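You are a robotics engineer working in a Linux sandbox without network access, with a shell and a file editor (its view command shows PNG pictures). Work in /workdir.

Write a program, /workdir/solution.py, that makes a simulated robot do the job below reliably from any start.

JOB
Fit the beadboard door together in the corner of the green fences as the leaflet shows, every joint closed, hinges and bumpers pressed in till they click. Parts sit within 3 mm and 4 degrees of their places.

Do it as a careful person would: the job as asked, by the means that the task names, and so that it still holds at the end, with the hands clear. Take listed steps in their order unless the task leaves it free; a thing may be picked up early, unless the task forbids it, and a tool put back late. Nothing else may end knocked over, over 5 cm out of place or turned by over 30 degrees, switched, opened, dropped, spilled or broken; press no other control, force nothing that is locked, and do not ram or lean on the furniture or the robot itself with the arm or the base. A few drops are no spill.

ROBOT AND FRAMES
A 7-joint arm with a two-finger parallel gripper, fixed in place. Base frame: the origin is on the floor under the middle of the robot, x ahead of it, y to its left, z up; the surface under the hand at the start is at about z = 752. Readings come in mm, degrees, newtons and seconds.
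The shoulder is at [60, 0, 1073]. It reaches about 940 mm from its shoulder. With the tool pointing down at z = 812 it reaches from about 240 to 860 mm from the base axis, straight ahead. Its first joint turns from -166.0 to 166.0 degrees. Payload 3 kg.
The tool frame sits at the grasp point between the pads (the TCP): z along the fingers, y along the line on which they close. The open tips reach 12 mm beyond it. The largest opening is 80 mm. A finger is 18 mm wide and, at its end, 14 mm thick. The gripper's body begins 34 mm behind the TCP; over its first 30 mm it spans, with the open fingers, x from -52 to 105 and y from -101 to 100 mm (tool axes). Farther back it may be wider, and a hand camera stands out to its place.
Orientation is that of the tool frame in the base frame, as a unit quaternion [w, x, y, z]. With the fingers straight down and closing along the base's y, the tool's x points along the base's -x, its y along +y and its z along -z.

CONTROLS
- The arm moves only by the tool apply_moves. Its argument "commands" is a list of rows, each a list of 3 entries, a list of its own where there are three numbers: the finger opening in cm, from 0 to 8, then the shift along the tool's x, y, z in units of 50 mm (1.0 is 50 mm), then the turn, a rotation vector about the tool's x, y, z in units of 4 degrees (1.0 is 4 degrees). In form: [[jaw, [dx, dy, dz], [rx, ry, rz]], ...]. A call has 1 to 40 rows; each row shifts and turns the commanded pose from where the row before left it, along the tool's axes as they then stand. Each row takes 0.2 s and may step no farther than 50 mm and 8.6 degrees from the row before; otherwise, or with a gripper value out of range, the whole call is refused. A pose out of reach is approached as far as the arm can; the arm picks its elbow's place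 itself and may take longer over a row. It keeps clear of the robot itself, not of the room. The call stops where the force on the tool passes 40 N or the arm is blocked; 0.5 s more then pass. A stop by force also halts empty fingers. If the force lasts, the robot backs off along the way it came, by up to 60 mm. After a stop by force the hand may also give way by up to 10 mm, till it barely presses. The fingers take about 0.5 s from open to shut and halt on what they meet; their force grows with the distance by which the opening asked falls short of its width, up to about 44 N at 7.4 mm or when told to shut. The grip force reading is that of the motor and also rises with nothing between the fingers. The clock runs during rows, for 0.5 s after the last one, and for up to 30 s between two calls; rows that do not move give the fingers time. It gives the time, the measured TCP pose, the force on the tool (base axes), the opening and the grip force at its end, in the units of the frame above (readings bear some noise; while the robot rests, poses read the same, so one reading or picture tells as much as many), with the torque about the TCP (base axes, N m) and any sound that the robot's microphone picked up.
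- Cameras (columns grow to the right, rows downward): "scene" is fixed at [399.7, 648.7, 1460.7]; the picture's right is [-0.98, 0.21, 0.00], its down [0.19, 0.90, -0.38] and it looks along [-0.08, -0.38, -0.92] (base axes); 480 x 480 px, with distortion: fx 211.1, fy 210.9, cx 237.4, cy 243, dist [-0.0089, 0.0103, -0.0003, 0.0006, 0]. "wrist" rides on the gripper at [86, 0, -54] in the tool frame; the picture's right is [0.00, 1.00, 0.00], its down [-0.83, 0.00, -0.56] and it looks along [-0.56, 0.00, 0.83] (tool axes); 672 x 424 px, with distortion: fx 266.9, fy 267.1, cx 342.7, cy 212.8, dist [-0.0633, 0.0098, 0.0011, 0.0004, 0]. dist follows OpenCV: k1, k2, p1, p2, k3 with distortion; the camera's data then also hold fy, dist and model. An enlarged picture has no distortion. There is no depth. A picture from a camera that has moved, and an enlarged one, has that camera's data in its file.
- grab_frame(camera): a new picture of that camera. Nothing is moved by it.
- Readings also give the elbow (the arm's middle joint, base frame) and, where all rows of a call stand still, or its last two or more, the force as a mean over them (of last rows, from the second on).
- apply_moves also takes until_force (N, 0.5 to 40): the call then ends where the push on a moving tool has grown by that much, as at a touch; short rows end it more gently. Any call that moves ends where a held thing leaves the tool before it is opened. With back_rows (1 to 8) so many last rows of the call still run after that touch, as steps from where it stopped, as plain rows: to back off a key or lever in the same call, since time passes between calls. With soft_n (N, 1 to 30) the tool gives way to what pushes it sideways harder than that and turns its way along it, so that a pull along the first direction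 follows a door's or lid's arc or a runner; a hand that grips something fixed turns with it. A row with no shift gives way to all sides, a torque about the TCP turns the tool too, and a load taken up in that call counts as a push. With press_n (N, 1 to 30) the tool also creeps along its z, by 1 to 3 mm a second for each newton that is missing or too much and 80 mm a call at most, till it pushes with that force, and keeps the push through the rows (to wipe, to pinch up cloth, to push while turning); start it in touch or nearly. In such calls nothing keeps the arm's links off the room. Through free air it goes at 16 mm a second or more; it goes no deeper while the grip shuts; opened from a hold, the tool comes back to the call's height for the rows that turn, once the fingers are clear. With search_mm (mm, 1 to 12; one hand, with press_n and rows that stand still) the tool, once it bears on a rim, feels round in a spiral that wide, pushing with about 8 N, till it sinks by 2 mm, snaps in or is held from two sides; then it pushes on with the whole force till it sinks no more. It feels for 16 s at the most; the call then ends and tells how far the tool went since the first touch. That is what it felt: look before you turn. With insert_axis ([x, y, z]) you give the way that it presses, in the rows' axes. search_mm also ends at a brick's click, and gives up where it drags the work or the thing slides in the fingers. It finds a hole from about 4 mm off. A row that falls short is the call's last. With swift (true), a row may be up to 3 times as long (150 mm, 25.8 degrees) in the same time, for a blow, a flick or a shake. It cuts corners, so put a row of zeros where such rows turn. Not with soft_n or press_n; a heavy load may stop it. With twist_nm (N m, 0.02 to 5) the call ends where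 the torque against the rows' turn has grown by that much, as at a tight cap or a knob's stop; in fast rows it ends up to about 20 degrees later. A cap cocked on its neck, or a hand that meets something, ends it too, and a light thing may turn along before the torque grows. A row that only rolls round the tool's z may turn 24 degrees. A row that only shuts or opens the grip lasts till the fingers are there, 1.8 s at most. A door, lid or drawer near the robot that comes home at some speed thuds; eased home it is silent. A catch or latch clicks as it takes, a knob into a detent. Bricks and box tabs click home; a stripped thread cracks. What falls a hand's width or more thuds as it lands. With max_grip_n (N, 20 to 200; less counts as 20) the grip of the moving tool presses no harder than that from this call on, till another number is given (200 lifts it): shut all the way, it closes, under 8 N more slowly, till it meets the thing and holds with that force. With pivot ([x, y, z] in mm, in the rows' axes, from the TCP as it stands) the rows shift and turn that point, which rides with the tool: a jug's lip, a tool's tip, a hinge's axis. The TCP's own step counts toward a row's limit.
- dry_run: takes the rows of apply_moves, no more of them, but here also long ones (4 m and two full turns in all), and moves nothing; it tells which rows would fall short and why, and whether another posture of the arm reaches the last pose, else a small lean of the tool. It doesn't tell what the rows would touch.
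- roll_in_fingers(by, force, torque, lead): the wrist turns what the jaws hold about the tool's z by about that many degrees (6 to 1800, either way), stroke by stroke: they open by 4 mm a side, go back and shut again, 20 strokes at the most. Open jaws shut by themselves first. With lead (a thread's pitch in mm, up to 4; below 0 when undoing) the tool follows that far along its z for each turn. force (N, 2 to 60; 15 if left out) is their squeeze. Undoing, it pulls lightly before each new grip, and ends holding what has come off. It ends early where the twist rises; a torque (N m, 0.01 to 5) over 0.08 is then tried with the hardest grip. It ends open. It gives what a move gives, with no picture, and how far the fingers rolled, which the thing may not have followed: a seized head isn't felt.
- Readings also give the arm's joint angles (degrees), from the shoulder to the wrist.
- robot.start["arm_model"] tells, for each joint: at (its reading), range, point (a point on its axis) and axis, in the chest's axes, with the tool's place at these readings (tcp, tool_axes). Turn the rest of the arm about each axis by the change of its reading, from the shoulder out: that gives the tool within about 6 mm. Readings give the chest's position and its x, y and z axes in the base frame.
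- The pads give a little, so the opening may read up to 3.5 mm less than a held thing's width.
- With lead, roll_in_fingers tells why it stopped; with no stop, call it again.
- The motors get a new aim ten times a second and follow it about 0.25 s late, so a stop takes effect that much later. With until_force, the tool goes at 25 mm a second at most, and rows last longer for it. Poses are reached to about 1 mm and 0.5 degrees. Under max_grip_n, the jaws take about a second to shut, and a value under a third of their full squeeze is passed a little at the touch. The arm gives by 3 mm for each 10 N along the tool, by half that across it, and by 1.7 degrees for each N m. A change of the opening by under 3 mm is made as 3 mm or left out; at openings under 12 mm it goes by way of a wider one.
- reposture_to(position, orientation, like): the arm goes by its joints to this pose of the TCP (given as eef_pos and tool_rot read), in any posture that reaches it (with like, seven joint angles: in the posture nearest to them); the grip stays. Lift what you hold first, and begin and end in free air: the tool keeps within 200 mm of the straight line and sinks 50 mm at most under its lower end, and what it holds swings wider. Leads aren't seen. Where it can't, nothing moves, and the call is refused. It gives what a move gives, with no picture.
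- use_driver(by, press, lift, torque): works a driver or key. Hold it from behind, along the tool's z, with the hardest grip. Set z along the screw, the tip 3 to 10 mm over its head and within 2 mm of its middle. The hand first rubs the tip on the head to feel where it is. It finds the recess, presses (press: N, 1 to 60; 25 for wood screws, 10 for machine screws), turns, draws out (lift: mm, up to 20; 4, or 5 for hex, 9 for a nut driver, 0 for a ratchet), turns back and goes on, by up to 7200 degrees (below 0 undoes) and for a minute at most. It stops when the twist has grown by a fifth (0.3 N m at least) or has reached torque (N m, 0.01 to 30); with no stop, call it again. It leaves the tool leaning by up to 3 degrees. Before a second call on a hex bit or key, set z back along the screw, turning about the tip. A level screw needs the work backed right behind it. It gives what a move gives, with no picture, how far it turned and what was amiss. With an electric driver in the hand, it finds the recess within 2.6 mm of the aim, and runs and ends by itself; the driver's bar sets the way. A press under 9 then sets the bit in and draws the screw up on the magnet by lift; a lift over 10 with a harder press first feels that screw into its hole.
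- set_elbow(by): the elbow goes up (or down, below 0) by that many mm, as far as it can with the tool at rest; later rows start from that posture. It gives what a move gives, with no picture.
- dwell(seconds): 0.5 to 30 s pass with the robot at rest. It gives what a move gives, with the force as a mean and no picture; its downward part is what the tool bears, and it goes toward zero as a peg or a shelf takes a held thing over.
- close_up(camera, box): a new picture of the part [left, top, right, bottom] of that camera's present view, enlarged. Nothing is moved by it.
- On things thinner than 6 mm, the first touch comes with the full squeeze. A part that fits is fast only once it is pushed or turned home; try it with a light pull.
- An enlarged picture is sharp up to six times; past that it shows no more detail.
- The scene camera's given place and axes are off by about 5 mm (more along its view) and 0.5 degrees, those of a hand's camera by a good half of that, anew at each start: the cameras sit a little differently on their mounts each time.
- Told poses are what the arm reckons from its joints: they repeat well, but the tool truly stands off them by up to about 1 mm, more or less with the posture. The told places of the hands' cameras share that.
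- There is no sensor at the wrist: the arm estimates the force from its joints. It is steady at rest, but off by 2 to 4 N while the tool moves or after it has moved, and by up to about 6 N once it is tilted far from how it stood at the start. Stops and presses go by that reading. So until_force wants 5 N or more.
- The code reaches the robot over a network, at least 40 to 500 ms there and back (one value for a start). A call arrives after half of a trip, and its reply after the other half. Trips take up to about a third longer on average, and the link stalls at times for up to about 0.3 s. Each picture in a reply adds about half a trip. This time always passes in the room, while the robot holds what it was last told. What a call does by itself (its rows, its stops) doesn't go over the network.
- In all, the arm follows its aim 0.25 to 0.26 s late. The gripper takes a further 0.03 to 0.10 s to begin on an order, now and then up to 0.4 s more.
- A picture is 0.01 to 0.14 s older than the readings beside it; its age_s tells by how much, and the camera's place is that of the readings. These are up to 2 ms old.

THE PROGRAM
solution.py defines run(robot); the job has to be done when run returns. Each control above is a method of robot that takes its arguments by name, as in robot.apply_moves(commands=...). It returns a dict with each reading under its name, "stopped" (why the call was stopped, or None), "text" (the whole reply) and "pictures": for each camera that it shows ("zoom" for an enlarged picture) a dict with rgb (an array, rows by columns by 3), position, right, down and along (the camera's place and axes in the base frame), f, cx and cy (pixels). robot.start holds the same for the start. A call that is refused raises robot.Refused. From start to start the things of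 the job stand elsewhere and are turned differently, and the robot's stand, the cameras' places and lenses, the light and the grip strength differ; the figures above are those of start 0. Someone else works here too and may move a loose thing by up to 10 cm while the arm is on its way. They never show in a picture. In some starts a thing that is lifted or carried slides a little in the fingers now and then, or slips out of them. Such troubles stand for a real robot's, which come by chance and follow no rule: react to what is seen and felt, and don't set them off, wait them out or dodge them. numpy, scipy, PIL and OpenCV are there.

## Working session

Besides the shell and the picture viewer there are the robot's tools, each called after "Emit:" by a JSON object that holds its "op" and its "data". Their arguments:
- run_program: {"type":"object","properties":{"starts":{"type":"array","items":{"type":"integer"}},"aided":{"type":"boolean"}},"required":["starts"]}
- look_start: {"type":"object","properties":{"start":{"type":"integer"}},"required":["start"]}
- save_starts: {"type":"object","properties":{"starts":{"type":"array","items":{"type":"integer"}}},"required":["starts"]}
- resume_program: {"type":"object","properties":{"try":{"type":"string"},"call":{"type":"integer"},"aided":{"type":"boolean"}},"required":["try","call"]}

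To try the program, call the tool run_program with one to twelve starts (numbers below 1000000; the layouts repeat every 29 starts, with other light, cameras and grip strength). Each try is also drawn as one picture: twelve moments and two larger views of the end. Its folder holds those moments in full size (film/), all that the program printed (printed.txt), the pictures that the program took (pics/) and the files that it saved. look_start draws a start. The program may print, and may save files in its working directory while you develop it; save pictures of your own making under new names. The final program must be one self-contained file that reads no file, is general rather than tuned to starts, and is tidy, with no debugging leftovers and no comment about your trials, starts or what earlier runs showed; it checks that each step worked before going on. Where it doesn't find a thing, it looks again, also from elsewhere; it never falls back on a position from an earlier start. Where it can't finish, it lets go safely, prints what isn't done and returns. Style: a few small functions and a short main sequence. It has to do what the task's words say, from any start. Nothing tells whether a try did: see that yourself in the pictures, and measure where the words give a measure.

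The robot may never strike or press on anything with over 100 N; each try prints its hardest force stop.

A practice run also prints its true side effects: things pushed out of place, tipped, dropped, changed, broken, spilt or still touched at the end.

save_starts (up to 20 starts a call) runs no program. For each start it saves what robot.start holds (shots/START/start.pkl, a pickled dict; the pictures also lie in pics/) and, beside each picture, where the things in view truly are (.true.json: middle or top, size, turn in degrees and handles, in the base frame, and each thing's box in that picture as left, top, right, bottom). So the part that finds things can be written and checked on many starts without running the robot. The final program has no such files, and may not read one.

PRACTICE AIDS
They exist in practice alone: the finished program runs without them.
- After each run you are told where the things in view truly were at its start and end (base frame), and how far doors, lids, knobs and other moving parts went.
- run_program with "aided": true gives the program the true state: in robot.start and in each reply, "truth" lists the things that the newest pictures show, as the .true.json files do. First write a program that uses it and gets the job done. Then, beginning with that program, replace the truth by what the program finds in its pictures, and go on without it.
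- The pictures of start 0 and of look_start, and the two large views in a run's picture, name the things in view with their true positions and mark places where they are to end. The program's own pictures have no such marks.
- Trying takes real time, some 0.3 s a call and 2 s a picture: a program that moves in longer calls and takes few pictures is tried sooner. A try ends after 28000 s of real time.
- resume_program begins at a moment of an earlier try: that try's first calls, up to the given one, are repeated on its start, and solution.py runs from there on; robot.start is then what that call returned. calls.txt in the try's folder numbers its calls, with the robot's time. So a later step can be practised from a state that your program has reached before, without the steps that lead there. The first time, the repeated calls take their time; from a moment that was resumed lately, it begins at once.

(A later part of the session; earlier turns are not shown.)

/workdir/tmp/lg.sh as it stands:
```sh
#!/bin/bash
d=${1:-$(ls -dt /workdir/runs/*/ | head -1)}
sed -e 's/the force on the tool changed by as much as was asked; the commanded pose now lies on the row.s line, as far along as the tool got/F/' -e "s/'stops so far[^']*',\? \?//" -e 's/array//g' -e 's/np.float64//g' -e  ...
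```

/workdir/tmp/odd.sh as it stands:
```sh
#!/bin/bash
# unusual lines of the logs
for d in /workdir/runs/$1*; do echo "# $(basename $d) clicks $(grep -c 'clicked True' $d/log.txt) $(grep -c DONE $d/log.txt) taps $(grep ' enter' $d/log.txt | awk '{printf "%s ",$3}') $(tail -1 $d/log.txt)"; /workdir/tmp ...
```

Emit:
{"op": "run_program", "data": {"starts": [1027,1161,1162,1164,1165,1167,1168,1170,1171,1174,1175,1177], "aided": true}}

```text
start 1027: the program ran to its end; ended at 1010 s after 597 calls; force stops 0; side effects: none; picture: runs/044_start1027/film.png
truly, at the start (base frame, mm): hinge stile middle [207.0, 530.0, 749.0], turned -48.0 degrees; closing stile middle [529.0, 208.0, 749.0], turned 138.0 degrees; door rail middle [108.0, 620.0, 749.0], turned -46.0 degrees; door rail middle [765.0, 362.0, 749.0], turned 33.0 degrees; beadboard slat middle [14.0, 632.0, 746.0], turned 129.0 degrees; beadboard slat middle [810.0, 76.0, 746.0], turned -158.0 degrees; beadboard slat middle [365.0, 687.0, 746.0], turned 44.0 degrees; beadboard slat middle [62.0, 794.0, 746.0], turned 132.0 degrees; press-in hinge middle [592.0, 39.0, 758.0], turned -79.0 degrees; press-in hinge middle [682.0, 224.0, 758.0], turned -126.0 degrees; door bumper middle [679.0, 81.0, 746.0], turned 59.0 degrees; door bumper middle [659.0, 123.0, 746.0], turned 165.0 degrees; door leaflet middle [568.0, 738.0, 873.0], turned -50.0 degrees
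truly, at the end (base frame, mm): hinge stile middle [291.0, 466.0, 761.0], turned -45.0 degrees; closing stile middle [451.0, 306.0, 761.0], turned 135.0 degrees; door rail middle [299.0, 313.0, 761.0], turned 45.0 degrees; door rail middle [444.0, 459.0, 761.0], turned -135.0 degrees; beadboard slat middle [386.0, 371.0, 765.0], turned -45.0 degrees; beadboard slat middle [356.0, 402.0, 765.0], turned 135.0 degrees; beadboard slat middle [326.0, 432.0, 765.0], turned -45.0 degrees; beadboard slat middle [416.0, 341.0, 765.0], turned -45.0 degrees; press-in hinge middle [235.0, 416.0, 801.0], turned -44.0 degrees; press-in hinge middle [341.0, 522.0, 801.0], turned -44.0 degrees; door bumper middle [380.0, 218.0, 771.0], turned -26.0 degrees; door bumper middle [538.0, 377.0, 771.0], turned -120.0 degrees; door leaflet middle [568.0, 738.0, 873.0], turned -50.0 degrees
The door is fitted together.

start 1161: the program ran to its end; ended at 1041 s after 620 calls; force stops 0; side effects: none; picture: runs/044_start1161/film.png
truly, at the start (base frame, mm): hinge stile middle [200.0, 544.0, 749.0], turned -41.0 degrees; closing stile middle [552.0, 192.0, 749.0], turned 136.0 degrees; door rail middle [114.0, 576.0, 749.0], turned -45.0 degrees; door rail middle [796.0, 308.0, 749.0], turned 30.0 degrees; beadboard slat middle [37.0, 655.0, 746.0], turned -43.0 degrees; beadboard slat middle [576.0, 92.0, 746.0], turned -51.0 degrees; beadboard slat middle [323.0, 805.0, 746.0], turned 62.0 degrees; beadboard slat middle [-91.0, 687.0, 746.0], turned 104.0 degrees; press-in hinge middle [765.0, 44.0, 758.0], turned 157.0 degrees; press-in hinge middle [722.0, -74.0, 758.0], turned -104.0 degrees; door bumper middle [525.0, 242.0, 746.0], turned -134.0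 degrees; door bumper middle [752.0, 184.0, 746.0], turned -112.0 degrees
truly, at the end (base frame, mm): hinge stile middle [291.0, 466.0, 761.0], turned -45.0 degrees; closing stile middle [451.0, 306.0, 761.0], turned 135.0 degrees; door rail middle [444.0, 459.0, 761.0], turned -135.0 degrees; door rail middle [299.0, 313.0, 761.0], turned 45.0 degrees; beadboard slat middle [326.0, 432.0, 765.0], turned -45.0 degrees; beadboard slat middle [356.0, 402.0, 765.0], turned 135.0 degrees; beadboard slat middle [417.0, 341.0, 765.0], turned -45.0 degrees; beadboard slat middle [386.0, 371.0, 765.0], turned -45.0 degrees; press-in hinge middle [235.0, 416.0, 801.0], turned -45.0 degrees; press-in hinge middle [341.0, 522.0, 801.0], turned -46.0 degrees; door bumper middle [380.0, 218.0, 771.0], turned 150.0 degrees; door bumper middle [538.0, 377.0, 771.0], turned -120.0 degrees; door leaflet middle [625.0, 630.0, 873.0], turned -34.0 degrees
The door is fitted together.

start 1162: the program ran to its end; ended at 991 s after 590 calls; force stops 0; side effects: none; picture: runs/044_start1162/film.png
truly, at the start (base frame, mm): hinge stile middle [335.0, 459.0, 749.0], turned -48.0 degrees; closing stile middle [665.0, 127.0, 749.0], turned -48.0 degrees; door rail middle [192.0, 449.0, 749.0], turned -50.0 degrees; door rail middle [670.0, -7.0, 749.0], turned 139.0 degrees; beadboard slat middle [146.0, 531.0, 746.0], turned -43.0 degrees; beadboard slat middle [712.0, -78.0, 746.0], turned -44.0 degrees; beadboard slat middle [335.0, 672.0, 746.0], turned -43.0 degrees; beadboard slat middle [88.0, 635.0, 746.0], turned -50.0 degrees; press-in hinge middle [854.0, -124.0, 758.0], turned -45.0 degrees; press-in hinge middle [910.0, 15.0, 758.0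], turned -154.0 degrees; door bumper middle [799.0, -157.0, 746.0], turned -171.0 degrees; door bumper middle [779.0, 323.0, 746.0], turned 177.0 degrees
truly, at the end (base frame, mm): hinge stile middle [397.0, 359.0, 761.0], turned -45.0 degrees; closing stile middle [557.0, 200.0, 761.0], turned 135.0 degrees; door rail middle [405.0, 207.0, 761.0], turned 45.0 degrees; door rail middle [550.0, 353.0, 761.0], turned -135.0 degrees; beadboard slat middle [462.0, 295.0, 765.0], turned -45.0 degrees; beadboard slat middle [492.0, 265.0, 765.0], turned -45.0 degrees; beadboard slat middle [432.0, 325.0, 765.0], turned -45.0 degrees; beadboard slat middle [522.0, 235.0, 765.0], turned 135.0 degrees; press-in hinge middle [447.0, 416.0, 801.0], turned -45.0 degrees; press-in hinge middle [341.0, 310.0, 801.0], turned -45.0 degrees; door bumper middle [486.0, 112.0, 771.0], turned -62.0 degrees; door bumper middle [644.0, 270.0, 771.0], turned -151.0 degrees; door leaflet middle [682.0, 595.0, 873.0], turned -53.0 degrees
The door is fitted together.

start 1164: the program ran to its end; ended at 1188 s after 660 calls; force stops 0; side effects: none; picture: runs/044_start1164/film.png
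truly, at the start (base frame, mm): hinge stile middle [256.0, 433.0, 749.0], turned -44.0 degrees; closing stile middle [605.0, 126.0, 749.0], turned 135.0 degrees; door rail middle [183.0, 471.0, 749.0], turned -49.0 degrees; door rail middle [643.0, 15.0, 749.0], turned 137.0 degrees; beadboard slat middle [117.0, 554.0, 746.0], turned -63.0 degrees; beadboard slat middle [796.0, -61.0, 746.0], turned -135.0 degrees; beadboard slat middle [275.0, 687.0, 746.0], turned -174.0 degrees; beadboard slat middle [92.0, 733.0, 746.0], turned 156.0 degrees; press-in hinge middle [880.0, 183.0, 758.0], turned -66.0 degrees; press-in hinge middle [787.0, 123.0, 758.0], turned 18.0 degrees; door bumper middle [766.0, -154.0, 746.0], turned 45.0 degrees; door bumper middle [631.0, -120.0, 746.0], turned 10.0 degrees
truly, at the end (base frame, mm): hinge stile middle [362.0, 395.0, 761.0], turned -45.0 degrees; closing stile middle [521.0, 235.0, 761.0], turned 135.0 degrees; door rail middle [515.0, 388.0, 761.0], turned -135.0 degrees; door rail middle [369.0, 243.0, 761.0], turned 45.0 degrees; beadboard slat middle [396.0, 361.0, 765.0], turned -45.0 degrees; beadboard slat middle [427.0, 331.0, 765.0], turned 135.0 degrees; beadboard slat middle [457.0, 301.0, 765.0], turned 135.0 degrees; beadboard slat middle [487.0, 270.0, 765.0], turned 135.0 degrees; press-in hinge middle [306.0, 345.0, 801.0], turned -45.0 degrees; press-in hinge middle [412.0, 451.0, 801.0], turned -45.0 degrees; door bumper middle [451.0, 148.0, 771.0], turned -30.0 degrees; door bumper middle [609.0, 306.0, 771.0], turned -150.0 degrees; door leaflet middle [695.0, 459.0, 873.0], turned -54.0 degrees
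The door is fitted together.

start 1165: the program ran to its end; ended at 1179 s after 578 calls; force stops 0; side effects: none; picture: runs/044_start1165/film.png
truly, at the start (base frame, mm): hinge stile middle [211.0, 560.0, 749.0], turned -47.0 degrees; closing stile middle [592.0, 267.0, 749.0], turned 139.0 degrees; door rail middle [145.0, 617.0, 749.0], turned -45.0 degrees; door rail middle [596.0, 148.0, 749.0], turned 136.0 degrees; beadboard slat middle [83.0, 669.0, 746.0], turned -44.0 degrees; beadboard slat middle [644.0, 73.0, 746.0], turned -51.0 degrees; beadboard slat middle [289.0, 814.0, 746.0], turned 144.0 degrees; beadboard slat middle [-8.0, 735.0, 746.0], turned -38.0 degrees; press-in hinge middle [727.0, -63.0, 758.0], turned -161.0 degrees; press-in hinge middle [845.0, 184.0, 758.0], turned -29.0 degrees; door bumper middle [476.0, 128.0, 746.0], turned -68.0 degrees; door bumper middle [686.0, 258.0, 746.0], turned 133.0 degrees; door leaflet middle [640.0, 717.0, 873.0], turned -57.0 degrees
truly, at the end (base frame, mm): hinge stile middle [327.0, 501.0, 761.0], turned -45.0 degrees; closing stile middle [486.0, 341.0, 761.0], turned 135.0 degrees; door rail middle [479.0, 494.0, 761.0], turned -135.0 degrees; door rail middle [334.0, 349.0, 761.0], turned 45.0 degrees; beadboard slat middle [361.0, 467.0, 765.0], turned -45.0 degrees; beadboard slat middle [421.0, 406.0, 765.0], turned 135.0 degrees; beadboard slat middle [452.0, 376.0, 765.0], turned 135.0 degrees; beadboard slat middle [391.0, 437.0, 765.0], turned -45.0 degrees; press-in hinge middle [376.0, 557.0, 801.0], turned -45.0 degrees; press-in hinge middle [270.0, 451.0, 801.0], turned -45.0 degrees; door bumper middle [574.0, 412.0, 771.0], turned -151.0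 degrees; door bumper middle [415.0, 254.0, 771.0], turned -29.0 degrees; door leaflet middle [640.0, 717.0, 873.0], turned -57.0 degrees
The door is fitted together.

start 1167: the program ran to its end; ended at 836 s after 553 calls; force stops 0; side effects: none; picture: runs/044_start1167/film.png
truly, at the start (base frame, mm): hinge stile middle [220.0, 564.0, 749.0], turned -48.0 degrees; closing stile middle [501.0, 178.0, 749.0], turned 135.0 degrees; door rail middle [82.0, 553.0, 749.0], turned -47.0 degrees; door rail middle [612.0, 144.0, 749.0], turned 141.0 degrees; beadboard slat middle [40.0, 617.0, 746.0], turned -45.0 degrees; beadboard slat middle [654.0, 70.0, 746.0], turned -39.0 degrees; beadboard slat middle [344.0, 786.0, 746.0], turned -20.0 degrees; beadboard slat middle [25.0, 744.0, 746.0], turned -33.0 degrees; press-in hinge middle [681.0, -112.0, 758.0], turned 118.0 degrees; press-in hinge middle [665.0, 401.0, 758.0], turned 142.0 degrees; door bumper middle [783.0, 80.0, 746.0], turned 153.0 degrees; door bumper middle [796.0, 280.0, 746.0], turned -166.0 degrees
truly, at the end (base frame, mm): hinge stile middle [291.0, 466.0, 761.0], turned -45.0 degrees; closing stile middle [451.0, 306.0, 761.0], turned 135.0 degrees; door rail middle [299.0, 313.0, 761.0], turned 45.0 degrees; door rail middle [444.0, 459.0, 761.0], turned -135.0 degrees; beadboard slat middle [326.0, 432.0, 765.0], turned -45.0 degrees; beadboard slat middle [386.0, 372.0, 765.0], turned -45.0 degrees; beadboard slat middle [417.0, 341.0, 765.0], turned -45.0 degrees; beadboard slat middle [356.0, 402.0, 765.0], turned -45.0 degrees; press-in hinge middle [341.0, 522.0, 801.0], turned -45.0 degrees; press-in hinge middle [235.0, 416.0, 801.0], turned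 -45.0 degrees; door bumper middle [538.0, 377.0, 771.0], turned -120.0 degrees; door bumper middle [380.0, 218.0, 771.0], turned -30.0 degrees; door leaflet middle [668.0, 653.0, 873.0], turned -46.0 degrees
The door is fitted together.

start 1168: the program ran to its end; ended at 998 s after 605 calls; force stops 0; side effects: none; picture: runs/044_start1168/film.png
truly, at the start (base frame, mm): hinge stile middle [308.0, 480.0, 749.0], turned -46.0 degrees; closing stile middle [668.0, 187.0, 749.0], turned -46.0 degrees; door rail middle [191.0, 516.0, 749.0], turned -58.0 degrees; door rail middle [683.0, 67.0, 749.0], turned 139.0 degrees; beadboard slat middle [467.0, 723.0, 746.0], turned 78.0 degrees; beadboard slat middle [728.0, 2.0, 746.0], turned -48.0 degrees; beadboard slat middle [235.0, 677.0, 746.0], turned 52.0 degrees; beadboard slat middle [64.0, 632.0, 746.0], turned -61.0 degrees; press-in hinge middle [880.0, -18.0, 758.0], turned -71.0 degrees; press-in hinge middle [888.0, 212.0, 758.0], turned 70.0 degrees; door bumper middle [562.0, 5.0, 746.0], turned -134.0 degrees; door bumper middle [753.0, -142.0, 746.0], turned 51.0 degrees
truly, at the end (base frame, mm): hinge stile middle [397.0, 430.0, 761.0], turned -45.0 degrees; closing stile middle [557.0, 271.0, 761.0], turned 135.0 degrees; door rail middle [550.0, 423.0, 761.0], turned -135.0 degrees; door rail middle [405.0, 278.0, 761.0], turned 45.0 degrees; beadboard slat middle [523.0, 305.0, 765.0], turned -45.0 degrees; beadboard slat middle [492.0, 336.0, 765.0], turned 135.0 degrees; beadboard slat middle [462.0, 366.0, 765.0], turned -45.0 degrees; beadboard slat middle [432.0, 396.0, 765.0], turned 135.0 degrees; press-in hinge middle [447.0, 487.0, 801.0], turned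 -45.0 degrees; press-in hinge middle [341.0, 380.0, 801.0], turned -45.0 degrees; door bumper middle [644.0, 342.0, 771.0], turned -121.0 degrees; door bumper middle [486.0, 183.0, 771.0], turned -60.0 degrees; door leaflet middle [825.0, 570.0, 873.0], turned -39.0 degrees
The door is fitted together.

start 1170: the program ran to its end; ended at 866 s after 587 calls; force stops 0; side effects: none; picture: runs/044_start1170/film.png
truly, at the start (base frame, mm): hinge stile middle [281.0, 404.0, 749.0], turned -46.0 degrees; closing stile middle [648.0, 99.0, 749.0], turned 130.0 degrees; door rail middle [227.0, 475.0, 749.0], turned -50.0 degrees; door rail middle [743.0, 58.0, 749.0], turned 128.0 degrees; beadboard slat middle [364.0, 610.0, 746.0], turned 68.0 degrees; beadboard slat middle [887.0, 3.0, 746.0], turned -121.0 degrees; beadboard slat middle [178.0, 691.0, 746.0], turned -106.0 degrees; beadboard slat middle [101.0, 522.0, 746.0], turned 151.0 degrees; press-in hinge middle [870.0, 174.0, 758.0], turned 106.0 degrees; press-in hinge middle [638.0, -60.0, 758.0], turned 159.0 degrees; door bumper middle [781.0, -75.0, 746.0], turned -122.0 degrees; door bumper middle [820.0, -85.0, 746.0], turned 7.0 degrees
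truly, at the end (base frame, mm): hinge stile middle [397.0, 359.0, 761.0], turned -45.0 degrees; closing stile middle [557.0, 200.0, 761.0], turned 135.0 degrees; door rail middle [405.0, 207.0, 761.0], turned 45.0 degrees; door rail middle [550.0, 353.0, 761.0], turned -135.0 degrees; beadboard slat middle [432.0, 325.0, 765.0], turned -45.0 degrees; beadboard slat middle [523.0, 234.0, 765.0], turned 135.0 degrees; beadboard slat middle [462.0, 295.0, 765.0], turned 135.0 degrees; beadboard slat middle [492.0, 265.0, 765.0], turned 135.0 degrees; press-in hinge middle [341.0, 310.0, 801.0], turned -45.0 degrees; press-in hinge middle [447.0, 416.0, 801.0], turned -44.0 degrees; door bumper middle [644.0, 270.0, 771.0], turned -117.0 degrees; door bumper middle [486.0, 112.0, 771.0], turned -31.0 degrees; door leaflet middle [723.0, 476.0, 873.0], turned -50.0 degrees
The door is fitted together.

start 1171: the program ran to its end; ended at 864 s after 564 calls; force stops 0; side effects: none; picture: runs/044_start1171/film.png
truly, at the start (base frame, mm): hinge stile middle [536.0, 289.0, 749.0], turned -87.0 degrees; closing stile middle [799.0, -119.0, 749.0], turned 7.0 degrees; door rail middle [519.0, 372.0, 749.0], turned -90.0 degrees; door rail middle [505.0, -282.0, 749.0], turned 88.0 degrees; beadboard slat middle [556.0, 470.0, 746.0], turned 95.0 degrees; beadboard slat middle [524.0, -356.0, 746.0], turned -96.0 degrees; beadboard slat middle [812.0, 267.0, 746.0], turned 175.0 degrees; beadboard slat middle [429.0, 527.0, 746.0], turned 2.0 degrees; press-in hinge middle [459.0, -513.0, 758.0], turned -20.0 degrees; press-in hinge middle [631.0, -176.0, 758.0], turned -134.0 degrees; door bumper middle [747.0, -336.0, 746.0], turned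 -59.0 degrees; door bumper middle [678.0, -252.0, 746.0], turned 169.0 degrees
truly, at the end (base frame, mm): hinge stile middle [585.0, 173.0, 761.0], turned -90.0 degrees; closing stile middle [585.0, -53.0, 761.0], turned 90.0 degrees; door rail middle [688.0, 60.0, 761.0], turned 180.0 degrees; door rail middle [483.0, 60.0, 761.0], turned 0.0 degrees; beadboard slat middle [586.0, 125.0, 765.0], turned 90.0 degrees; beadboard slat middle [585.0, 40.0, 765.0], turned 90.0 degrees; beadboard slat middle [585.0, -4.0, 765.0], turned 90.0 degrees; beadboard slat middle [585.0, 82.0, 765.0], turned -90.0 degrees; press-in hinge middle [660.0, 178.0, 801.0], turned -90.0 degrees; press-in hinge middle [510.0, 178.0, 801.0], turned -90.0 degrees; door bumper middle [473.0, -64.0, 771.0], turned -75.0 degrees; door bumper middle [697.0, -65.0, 771.0], turned -165.0 degrees; door leaflet middle [969.0, -1.0, 873.0], turned -86.0 degrees
The door is fitted together.

start 1174: the program ran to its end; ended at 1225 s after 779 calls; force stops 0; side effects: none; picture: runs/044_start1174/film.png
truly, at the start (base frame, mm): hinge stile middle [249.0, 601.0, 749.0], turned -43.0 degrees; closing stile middle [608.0, 282.0, 749.0], turned 138.0 degrees; door rail middle [159.0, 629.0, 749.0], turned -48.0 degrees; door rail middle [632.0, 162.0, 749.0], turned 141.0 degrees; beadboard slat middle [96.0, 671.0, 746.0], turned -43.0 degrees; beadboard slat middle [668.0, 88.0, 746.0], turned -46.0 degrees; beadboard slat middle [224.0, 840.0, 746.0], turned 20.0 degrees; beadboard slat middle [-19.0, 752.0, 746.0], turned -80.0 degrees; press-in hinge middle [897.0, 181.0, 758.0], turned -18.0 degrees; press-in hinge middle [761.0, 291.0, 758.0], turned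 -119.0 degrees; door bumper middle [854.0, 336.0, 746.0], turned 55.0 degrees; door bumper middle [821.0, 91.0, 746.0], turned 85.0 degrees; bumper holder middle [706.0, 30.0, 748.0], turned 45.0 degrees
truly, at the end (base frame, mm): hinge stile middle [362.0, 536.0, 761.0], turned -45.0 degrees; closing stile middle [521.0, 377.0, 761.0], turned 135.0 degrees; door rail middle [515.0, 529.0, 761.0], turned -135.0 degrees; door rail middle [369.0, 384.0, 761.0], turned 45.0 degrees; beadboard slat middle [396.0, 502.0, 765.0], turned -45.0 degrees; beadboard slat middle [457.0, 442.0, 765.0], turned -45.0 degrees; beadboard slat middle [426.0, 472.0, 765.0], turned -45.0 degrees; beadboard slat middle [487.0, 411.0, 765.0], turned 135.0 degrees; press-in hinge middle [306.0, 486.0, 801.0], turned -46.0 degrees; press-in hinge middle [412.0, 592.0, 801.0], turned -45.0 degrees; door bumper middle [609.0, 447.0, 771.0], turned -92.0 degrees; door bumper middle [451.0, 289.0, 771.0], turned -31.0 degrees; door leaflet middle [736.0, 600.0, 873.0], turned -53.0 degrees
The door is fitted together.

start 1175: the program ran to its end; ended at 939 s after 562 calls; force stops 0; side effects: none; picture: runs/044_start1175/film.png
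truly, at the start (base frame, mm): hinge stile middle [290.0, 495.0, 749.0], turned -48.0 degrees; closing stile middle [600.0, 116.0, 749.0], turned 132.0 degrees; door rail middle [185.0, 504.0, 749.0], turned -45.0 degrees; door rail middle [672.0, 55.0, 749.0], turned 133.0 degrees; beadboard slat middle [279.0, 721.0, 746.0], turned 25.0 degrees; beadboard slat middle [701.0, -24.0, 746.0], turned -43.0 degrees; beadboard slat middle [-3.0, 584.0, 746.0], turned -155.0 degrees; beadboard slat middle [72.0, 663.0, 746.0], turned -141.0 degrees; press-in hinge middle [830.0, -71.0, 758.0], turned -83.0 degrees; press-in hinge middle [882.0, 283.0, 758.0], turned 128.0 degrees; door bumper middle [881.0, 87.0, 746.0], turned -104.0 degrees; door bumper middle [636.0, -114.0, 746.0], turned -64.0 degrees
truly, at the end (base frame, mm): hinge stile middle [362.0, 395.0, 761.0], turned -45.0 degrees; closing stile middle [521.0, 235.0, 761.0], turned 135.0 degrees; door rail middle [515.0, 388.0, 761.0], turned -135.0 degrees; door rail middle [369.0, 243.0, 761.0], turned 45.0 degrees; beadboard slat middle [457.0, 300.0, 765.0], turned -45.0 degrees; beadboard slat middle [427.0, 331.0, 765.0], turned -45.0 degrees; beadboard slat middle [487.0, 270.0, 765.0], turned 135.0 degrees; beadboard slat middle [396.0, 361.0, 765.0], turned 135.0 degrees; press-in hinge middle [412.0, 451.0, 801.0], turned -45.0 degrees; press-in hinge middle [306.0, 345.0, 801.0], turned -45.0 degrees; door bumper middle [609.0, 306.0, 771.0], turned -120.0 degrees; door bumper middle [451.0, 148.0, 771.0], turned -59.0 degrees; door leaflet middle [626.0, 616.0, 873.0], turned -45.0 degrees
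The door is fitted together.

start 1177: the program ran to its end; ended at 895 s after 569 calls; force stops 0; side effects: none; picture: runs/044_start1177/film.png
truly, at the start (base frame, mm): hinge stile middle [250.0, 500.0, 749.0], turned -48.0 degrees; closing stile middle [642.0, 233.0, 749.0], turned 136.0 degrees; door rail middle [193.0, 582.0, 749.0], turned 135.0 degrees; door rail middle [679.0, 164.0, 749.0], turned 134.0 degrees; beadboard slat middle [105.0, 662.0, 746.0], turned 173.0 degrees; beadboard slat middle [703.0, 48.0, 746.0], turned -46.0 degrees; beadboard slat middle [335.0, 677.0, 746.0], turned -136.0 degrees; beadboard slat middle [-25.0, 706.0, 746.0], turned 142.0 degrees; press-in hinge middle [817.0, -44.0, 758.0], turned 140.0 degrees; press-in hinge middle [881.0, 187.0, 758.0], turned 140.0 degrees; door bumper middle [814.0, 215.0, 746.0], turned -147.0 degrees; door leaflet middle [632.0, 723.0, 873.0], turned -43.0 degrees
truly, at the end (base frame, mm): hinge stile middle [362.0, 466.0, 761.0], turned -45.0 degrees; closing stile middle [521.0, 306.0, 761.0], turned 135.0 degrees; door rail middle [515.0, 459.0, 761.0], turned -135.0 degrees; door rail middle [369.0, 313.0, 761.0], turned 45.0 degrees; beadboard slat middle [396.0, 432.0, 765.0], turned 135.0 degrees; beadboard slat middle [457.0, 371.0, 765.0], turned -45.0 degrees; beadboard slat middle [427.0, 401.0, 765.0], turned 135.0 degrees; beadboard slat middle [487.0, 340.0, 765.0], turned 135.0 degrees; press-in hinge middle [412.0, 522.0, 801.0], turned -45.0 degrees; press-in hinge middle [306.0, 416.0, 801.0], turned -45.0 degrees; door bumper middle [451.0, 218.0, 771.0], turned -62.0 degrees; door bumper middle [609.0, 377.0, 771.0], turned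 -123.0 degrees; door leaflet middle [632.0, 723.0, 873.0], turned -43.0 degrees
The door is fitted together.
```

```bash
cd /workdir && tmp/odd.sh 044 150 12
```

```text
# 044_start1027 clicks 4 1 taps 10 0 0 0  cpu 54.8 MB 292
== slat 4 n 237 t 402.3
!!STOP stopped in row 8: the held thing left the tool; th n 246 p [-237. -89. 57.] a [-132. -0. -0.] F [-1. -1. 2.] w 0.0 J [ 70. 47. 16. 93. -18. 42.
 LOST slat (-223.5 -73.8 41.9 y137.9)
 SEEK slat [-224. -74. 42.] ['0.99 (-279.8 -76.8 0.0 y160.0) T(-278.5 -75.7 6.6 y160 t0)'] cpu 2 n 259
# 044_start1161 clicks 4 1 taps 4 0 0 0  cpu 63.1 MB 304
== slat 4 n 243 t 404.1
 drag slat (-190.2 132.3 0.0 y107.3) [117. -20. 0.] [ 36. -71. 0.]
 LOST slat (-173.4 98.7 0.0 y107.3)
 SEEK slat [-173. 99. 0.] ['1.00 (-170.2 92.3 0.0 y109.4) T(-170.2 92.7 5.7 y109 t0)'] cpu 2 n 262
 drag slat (-170.2 92.3 0.0 y109.4) [117. -20. 0.] [ 14. -27. 0.]
 LOST slat (-164.4 80.7 0.0 y109.4)
 SEEK slat [-164. 81. 0.] ['1.00 (-159.7 71.0 0.0 y111.0) T(-159.6 70.8 5.7 y111 t0)'] cpu 2 n 281
== closing stile n 348 t 593.4
 NOT there closing stile score 0.98 (405.8 -148.0 0.0 y-179.2) 0.98 was (405.4 -138.9 0.0 y-179.1) T(405.7 -138.4 8.7 y-179 t0)
 SEEK closing stile [ 405. -139. 0.] ['1.00 (405.2 -139.0 0.0 y-179.1) T(405.7 -138.4 8.7 y-179 t0)'] cpu 2 n 364
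# 044_start1162 clicks 4 1 taps 1 0 2 0  cpu 60.4 MB 305
survey n 77 NOTE {'closing stile': 1, 'hinge stile': 1, 'slat': 4, 'rail': 2, 'bumper': 1, 'holder': 1, 'hinge': 2} hinge 0.85 [635. -8.]; hinge 0.91 
== second rail n 269 t 449.9
 NOT there rail score 0.00 (-179.8 -218.6 0.0 y-4.6) 0.00 was (-181.3 -212.7 0.0 y-5.1) T(-102.4 -218.7 8.3 y-5 t0)
 SEEK rail [-181. -213. 0.] ['0.97 (-101.6 -218.2 0.0 y-5.0) T(-102.4 -218.7 8.3 y-5 t0)'] cpu 1 n 286
# 044_start1164 clicks 4 1 taps 0 27 0 0  cpu 59.1 MB 303
NOTE straighten [ 76. 7. -56. 117. -21. 66. -68.] [ 40. 4. -19. 117. -26. 68. -65.]
== slat 1 n 140 t 241.4
 NOT there slat score 0.00 (-256.9 -191.1 0.0 y166.6) 0.00 was (-257.7 -190.7 0.0 y162.4) T(-189.1 -252.1 5.6 y-22 t0)
 SEEK slat [-258. -191. 0.] ['0.99 (-402.2 -81.4 0.0 y21.2) T(-402.5 -82.3 5.6 y-159 t0)', '0.98 (-189.0 -252.2 0.0 y158.3) T(-189.1 -252.1 5.6 y-22 t
== closing stile n 318 t 592.8
 NOT there closing stile score 0.97 (390.4 -142.9 0.0 y-179.6) 0.98 was (389.9 -148.5 0.0 y-179.6) T(389.4 -149.1 8.6 y180 t0)
 SEEK closing stile [ 390. -149. 0.] ['1.00 (390.0 -148.4 0.0 y-179.6) T(389.4 -149.1 8.6 y180 t0)'] cpu 2 n 335
# 044_start1165 clicks 4 1 taps 3 1 7 0  cpu 49.4 MB 285
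# 044_start1167 clicks 4 1 taps 0 0 0 0  cpu 50.1 MB 292
# 044_start1168 clicks 4 1 taps 0 1 0 6  cpu 60.1 MB 304
== slat 4 n 239 t 386.4
 drag slat (-130.5 125.8 0.0 y122.7) [106. -20. 0.] [ 8. -29. 0.]
 LOST slat (-126.9 112.6 0.0 y122.6)
 SEEK slat [-127. 113. 0.] ['1.00 (-126.8 116.3 0.0 y121.9) T(-126.6 118.9 5.9 y122 t0)'] cpu 2 n 258
 drag slat (-126.8 116.3 0.0 y121.9) [106. -20. -0.] [ 8. -29. 0.]
 LOST slat (-123.8 103.5 0.0 y121.9)
 SEEK slat [-124. 103. 0.] ['0.99 (-120.8 95.4 0.0 y120.4) T(-121.0 97.7 5.9 y120 t0)'] cpu 2 n 277
# 044_start1170 clicks 4 1 taps 0 0 0 0  cpu 57.5 MB 288
== slat 1 n 144 t 191.6
!!STOP stopped in row 5: the held thing left the tool; th n 153 p [-288. -68. 57.] a [-170. -0. -0.] F [ 1. 0. -0.] w 0.0 J [ 64. 40. 12. 104. -13. 37
 LOST slat (-288.3 -68.0 41.8 y100.2)
 SEEK slat [-288. -68. 42.] ['0.99 (-173.1 23.6 0.0 y113.2) T(-173.3 24.0 6.3 y113 t0)', '0.98 (-349.1 -45.6 0.0 y119.1) T(-349.3 -44.8 6.3 y-61 t0)',
== closing stile n 329 t 480.4
 measured False closing stile 0.87 (253.1 -135.9 12.0 y-179.9) T(253.2 -136.1 21.3 y-180 t0)
# 044_start1171 clicks 4 1 taps 0 0 0 0  cpu 65.2 MB 283
== hinge n 337 t 521.0
 NOT there hinge score 0.05 (709.0 -260.0 0.0 y71.1) 0.07 was (711.2 -259.8 0.0 y70.3) T(729.9 -227.2 18.0 y69 t92)
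 SEEK hinge [ 711. -260. 0.] ['0.88 (727.4 -231.7 0.0 y72.2) T(729.9 -226.2 18.0 y72 t92)'] cpu 14 n 359
# 044_start1174 clicks 4 1 taps 0 0 7 0  cpu 119.4 MB 326
== slat 2 n 174 t 262.6
 NOT there slat score 0.03 (-398.6 -250.6 0.0 y146.1) 0.00 was (-394.2 -247.0 0.0 y144.6) T(-391.7 -158.6 6.2 y-34 t0)
 SEEK slat [-394. -247. 0.] ['0.97 (-391.4 -157.9 0.0 y146.2) T(-391.7 -158.6 6.2 y-34 t0)'] cpu 3 n 190
!!STOP stopped in row 6: the held thing left the tool; th n 199 p [ 475. -214. 55.] a [89. 0. 0.] F [-1. 0. -0.] w 0.0 J [ 46. 36. -29. 118. 31. 33. -
 LOST slat (474.9 -214.1 40.5 y179.1)
 SEEK slat [ 475. -214. 40.] ['0.98 (544.5 -226.3 0.0 y2.3) T(543.8 -226.7 6.2 y2 t0)'] cpu 2 n 217
== slat 3 n 249 t 374.3
 drag slat (544.5 -226.3 0.0 y2.3) [145. 0. 0.] [29. 8. 0.]
 LOST slat (558.4 -222.4 0.0 y2.4)
 SEEK slat [ 558. -222. 0.] ['0.97 (571.3 -219.0 0.0 y6.2) T(570.7 -219.7 6.2 y6 t0)'] cpu 2 n 273
!!STOP stopped in row 6: the held thing left the tool; th n 283 p [ 182. -110. 44.] a [90. 0. 0.] F [-1. -0. 0.] w 0.0 J [ 63. 39. -16. 111. 19. 33. -
== slat 4 n 304 t 457.0
# 044_start1175 clicks 4 1 taps 3 0 1 0  cpu 52.3 MB 285
# 044_start1177 clicks 4 1 taps 0 0 1 0  cpu 54.7 MB 293
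== slat 4 n 239 t 365.6
 drag slat (-415.4 -234.2 0.0 y7.2) [142. -20. 0.] [29. -9. 0.]
 LOST slat (-403.0 -238.0 0.0 y7.1)
NOTE straighten [ 35. 16. 63. 120. -29. 29. -160.] [ 93. 7. 4. 121. -2. 25. -178.]
 SEEK slat [-403. -238. 0.] ['0.98 (-393.3 -240.5 0.0 y6.9) T(-394.9 -240.6 5.9 y-173 t0)'] cpu 2 n 259
```

```bash
cd /workdir && for s in 1164 1027 1165 1174; do echo $s; grep -E -B6 'enter True ([5-9]|[0-9][0-9])' runs/044_start$s/log.txt | grep -E 'measured|there|sits|enter' | cut -c1-200; done; echo; grep -h -B1 ' enter' runs/044*/log.txt runs/037*/log.txt | grep -v '^--' | paste - - | awk '{print}' | sed 's/\[[^]]*\] at/ at/' | cut -c1-150 | grep 'w 17' | sed 's/  */ /g'
```

```text
1164
  there hinge 0.81 (175.0 -130.0 31.0 y0.0) -> (175.0 -129.5 31.0 y0.8) T(179.4 -129.9 48.6 y-0 t92)
  there hinge 0.72 (175.0 -129.5 31.0 y0.8) -> (175.1 -129.1 31.0 y0.4) T(179.4 -129.9 48.6 y-0 t92)
  sits True 0.82 [-4.7 -0.1  0.1] [ 0.5  4.6 -0.2] w 17.7
  enter True 27 [10.7, 10.8, 10.9, 10.5, 10.7, 11.3, 10.6, 10.7, 11.0, 10.6, 10.8, 10.5] at [ 3.7 -1.2  7.9] F [-1.5  0.5  1.4]
1027
  there hinge 0.70 (175.0 -130.0 31.0 y0.0) -> (175.5 -129.2 31.0 y-0.5) T(180.2 -129.3 49.6 y-1 t92)
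  there hinge 0.68 (175.5 -129.2 31.0 y-0.5) -> (174.8 -129.5 31.0 y-0.4) T(180.2 -129.3 49.6 y-1 t92)
  sits True 0.82 [-2.1 -0.4  0.6] [ 0.3  0.5 -0.1] w 17.5
  enter True 10 [10.4, 11.1, 11.1, 10.3, 9.9, 9.6, 10.4, 10.2, 11.2, 11.3, 4.5] at [2.4 0.9 4.5] F [-1.9 -1.3  0. ]
1165
  there bumper 1.00 (262.0 -130.0 31.0 y0.0) -> (261.8 -129.9 31.0 y0.1) T(257.5 -130.3 36.4 y-90 t90)
  there bumper 0.92 (261.8 -129.9 31.0 y0.1) -> (261.7 -129.3 31.0 y2.7) T(257.5 -130.3 36.4 y-90 t90)
  sits True 0.87 [2.1 0.2 0.2] [ 0.3 -1.4  2.1] w 11.3
  enter True 7 [8.3, 6.8, 8.3, 8.2, 8.4, 8.4, 8.3, 3.0] at [-2.1 -0.3  3. ] F [ 1.4  0.6 -1. ]
1174
  there bumper 1.00 (262.0 -130.0 31.0 y0.0) -> (261.6 -130.8 31.0 y-1.9) T(257.5 -131.0 37.2 y-90 t90)
  there bumper 0.00 (261.6 -130.8 31.0 y-1.9) -> (261.1 -130.7 31.0 y0.0) T(257.5 -131.0 37.2 y-90 t90)
  sits True 0.91 [ 0.8  0.5 -0.3] [-0.1  0.4  0.8] w 11.2
  enter True 7 [8.5, 6.6, 8.4, 8.3, 8.4, 8.6, 8.5, 3.4] at [-2.3 -0.4  3.4] F [-1.5 -0.6  1. ]

 sits True 0.82 [-2.1 -0.4 0.6] [ 0.3 0.5 -0.1] w 17.5	 enter True 10 at [2.4 0.9 4.5] F [-1.9 -1.3 0. ]
 sits True 0.80 [-1.9 -0.2 1. ] [ 0.5 0.3 -0.1] w 17.5	 enter True 0 at [ 0.6 -0.6 8.2] F [-2.1 -1.4 3.1]
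 sits True 0.81 [-1.4 0.2 0.8] [ 0.3 0.3 -0.1] w 17.6	 enter True 4 at [ 0.9 -0.9 8.5] F [1.9 0.4 1.4]
 sits True 0.81 [-1.7 -0.1 1.4] [ 0.1 0.3 -0.2] w 17.6	 enter True 0 at [0.5 0.5 8.5] F [ 0.5 -0.5 0.6]
 sits True 0.80 [0.5 0.1 0. ] [ 0.4 -0.1 -0.2] w 17.6	 enter True 1 at [0. 0.4 5.4] F [ 0.3 -3.2 -1.2]
 sits True 0.82 [ 0.2 -0.2 -0.7] [ 0.3 -0.2 -0.4] w 17.6	 enter True 0 at [ 0.1 -0.4 4.8] F [-0.4 -3.3 -0.6]
 sits True 0.81 [-1. -0.4 -0.5] [ 0.4 0.5 -0.2] w 17.7	 enter True 0 at [0.5 0.3 5.4] F [-1.5 1.2 2.4]
 sits True 0.82 [-4.7 -0.1 0.1] [ 0.5 4.6 -0.2] w 17.7	 enter True 27 at [ 3.7 -1.2 7.9] F [-1.5 0.5 1.4]
 sits True 0.81 [-0.6 0.7 0.2] [ 0.8 0.2 -0.1] w 17.5	 enter True 3 at [-0.1 -1. 4.6] F [ 1.5 2.2 -2.7]
 sits True 0.77 [1. 0.1 0.1] [ 0.1 -2. -0.1] w 17.6	 enter True 1 at [-0.4 -0.4 4.2] F [-0.3 0.7 -1.5]
 sits True 0.80 [-0.7 -0.2 0.7] [ 0.1 -0.1 0.4] w 17.4	 enter True 0 at [ 0.5 -0.1 4.7] F [-0.8 0.4 -1.4]
 sits True 0.80 [-0.4 -0.3 0.9] [-0.1 -0.9 0.1] w 17.4	 enter True 0 at [-0.1 -0.2 5.1] F [-0.1 1.5 0.1]
 sits True 0.81 [ 0.2 -1. 1.5] [-0.4 0.2 -0.5] w 17.6	 enter True 0 at [-0.4 0.7 4.2] F [ 1. 1.4 -0.1]
 sits True 0.80 [ 0.3 -1. 0.5] [-0.7 -0. 0.1] w 17.6	 enter True 1 at [-1.5 0.7 4.7] F [ 0.8 -0.6 0.2]
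 sits True 0.82 [-0.4 -0.9 0.9] [-0.2 -0. 0.2] w 17.8	 enter True 0 at [-0.1 0.4 4.7] F [0.7 0. 0.3]
 sits True 0.82 [-0.6 -0.6 1.3] [ 0. -0. -0.1] w 17.8	 enter True 0 at [ 0.1 -0.6 4.7] F [-0.6 -0.8 0.8]
 sits True 0.81 [-1.7 -1. 0.7] [-0.4 0.1 0.4] w 17.7	 enter True 0 at [0.2 0.1 4.7] F [1.7 1.9 0.5]
 sits True 0.81 [-1. -0.5 0.9] [-0.1 -0.2 -0.3] w 17.7	 enter True 0 at [0. 0.1 4.5] F [1.3 0.5 0.4]
 sits True 0.81 [-0.2 0.6 0.2] [ 0.3 -0.2 0.2] w 17.6	 enter True 0 at [ 0.1 -0.3 8.5] F [-1.1 0.6 -2.1]
 sits True 0.81 [-0.5 0.7 -0.5] [ 0.1 0.3 -0.2] w 17.6	 enter True 0 at [-0.3 -0.3 4.1] F [-0.7 2. 0.1]
 sits True 0.80 [ 0.3 0.5 -0.2] [ 0.6 0.1 -0.1] w 17.7	 enter True 3 at [-1.2 -1.2 4.1] F [ 2.9 -1.5 -2.9]
 sits True 0.78 [ 0.5 0.3 -0.6] [ 0.5 -0.1 -0.4] w 17.7	 enter True 0 at [-0.8 -0.3 4.3] F [ 0.4 0.2 -1.1]
 sits True 0.81 [-0.7 0.6 -1.2] [ 0.7 0. -0.3] w 17.6	 enter True 0 at [ 0. -0.7 4.5] F [ 0.3 -1.6 1. ]
 sits True 0.81 [-0.3 0.2 -0.5] [-0.1 0.3 -0.2] w 17.7	 enter True 0 at [-0.1 -0.2 4.7] F [-0.7 -1.7 -0.7]
 sits True 0.82 [-0.7 0.1 -0.7] [0.5 0.2 0.3] w 17.7	 enter True 0 at [ 0. -0.4 4.4] F [ 0.3 -0.8 -1.2]
 sits True 0.80 [-0.3 -0.6 -0.2] [-0.3 -0.3 0. ] w 17.7	 enter True 0 at [-0.3 0.1 3.7] F [ 1.1 -1.8 -1.1]
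 sits True 0.82 [-1. -0.8 1.1] [-0.2 0.2 0.1] w 17.6	 enter True 0 at [-0.5 -0.2 4.8] F [-0.4 0. 0.7]
 sits True 0.83 [-0.3 -1. 0.4] [-0.1 -0.3 -0.2] w 17.6	 enter True 0 at [0. 0.6 4.6] F [-0.7 1.8 1.5]
 sits True 0.81 [-0.3 -1. 0.5] [-0. -0. 0.1] w 17.6	 enter True 1 at [-0.7 0.1 4.3] F [-1.3 4. -2.4]
 sits True 0.80 [-0.2 -0.7 0.9] [-0.1 -0.1 -0.5] w 17.6	 enter True 1 at [-0.4 0.1 4. ] F [-0.1 1.5 -1.2]
 sits True 0.82 [-0.5 -0.6 0.7] [-0.1 -0.2 0.7] w 17.6	 enter True 0 at [-0.2 0.3 4.3] F [0.7 1.6 1.9]
 sits True 0.79 [-0.8 -1. 1. ] [-0.5 -0.5 0.7] w 17.6	 enter True 0 at [-0.4 0.2 4.4] F [-0.1 1.1 0.3]
 sits True 0.81 [-1.6 0.7 1.1] [ 0.4 0.3 -0.2] w 17.6	 enter True 1 at [0.3 0.1 4.9] F [ 0.4 0.4 -3.5]
 sits True 0.81 [-1.2 1. 1.3] [ 0.6 -0.1 -0.1] w 17.6	 enter True 0 at [-0. 0. 8.5] F [-0. -0.4 -0.1]
 sits True 0.82 [-1.4 0.8 0.9] [ 0.4 -0. 0.1] w 17.7	 enter True 4 at [ 0.3 -1.6 3.6] F [0.8 0. 0.4]
 sits True 0.79 [-0.6 0.5 0.6] [-0. -0. 0.5] w 17.7	 enter True 0 at [-0.1 -0.4 5.5] F [ 1.6 -0.7 -0.6]
 sits True 0.80 [0.3 0.4 0.4] [ 0.6 -1.9 0.5] w 17.7	 enter True 0 at [0.2 0. 4.4] F [ 0.6 -1.4 -1. ]
 sits True 0.80 [-0. -0.1 0.5] [0.1 0.1 0.7] w 17.7	 enter True 0 at [ 0.5 -0.3 5. ] F [-1.4 -3.4 0.6]
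 sits True 0.81 [ 0.5 0.3 -0.1] [ 0.4 -0.1 0.5] w 17.7	 enter True 0 at [ 0.1 -0.8 5.5] F [-1.8 -0.1 -2.6]
 sits True 0.79 [ 0.4 0.3 -0.1] [ 0.3 -0.3 0.3] w 17.7	 enter True 1 at [-0.5 -0.3 5.3] F [-2.3 -2. -0.2]
 sits True 0.81 [-1.1 -0.3 1.2] [0. 0.2 0.5] w 17.5	 enter True 4 at [ 0.6 -0.8 8.3] F [ 2.3 0.4 -0.3]
 sits True 0.81 [-1.3 -0.7 1.6] [-0.2 0.4 0.2] w 17.5	 enter True 0 at [ 0.4 -0. 7.1] F [ 2.3 0.1 -1.3]
 sits True 0.80 [-0.7 -0.6 0.1] [ 0. -0.1 0.4] w 17.5	 enter True 0 at [ 0. -0. 4.5] F [-0.2 2.8 -0.7]
 sits True 0.81 [ 1.1 -0.5 0.5] [-0.1 -0.1 -0.1] w 17.8	 enter True 2 at [-1.6 0.4 5.2] F [-1.1 0.7 1. ]
```

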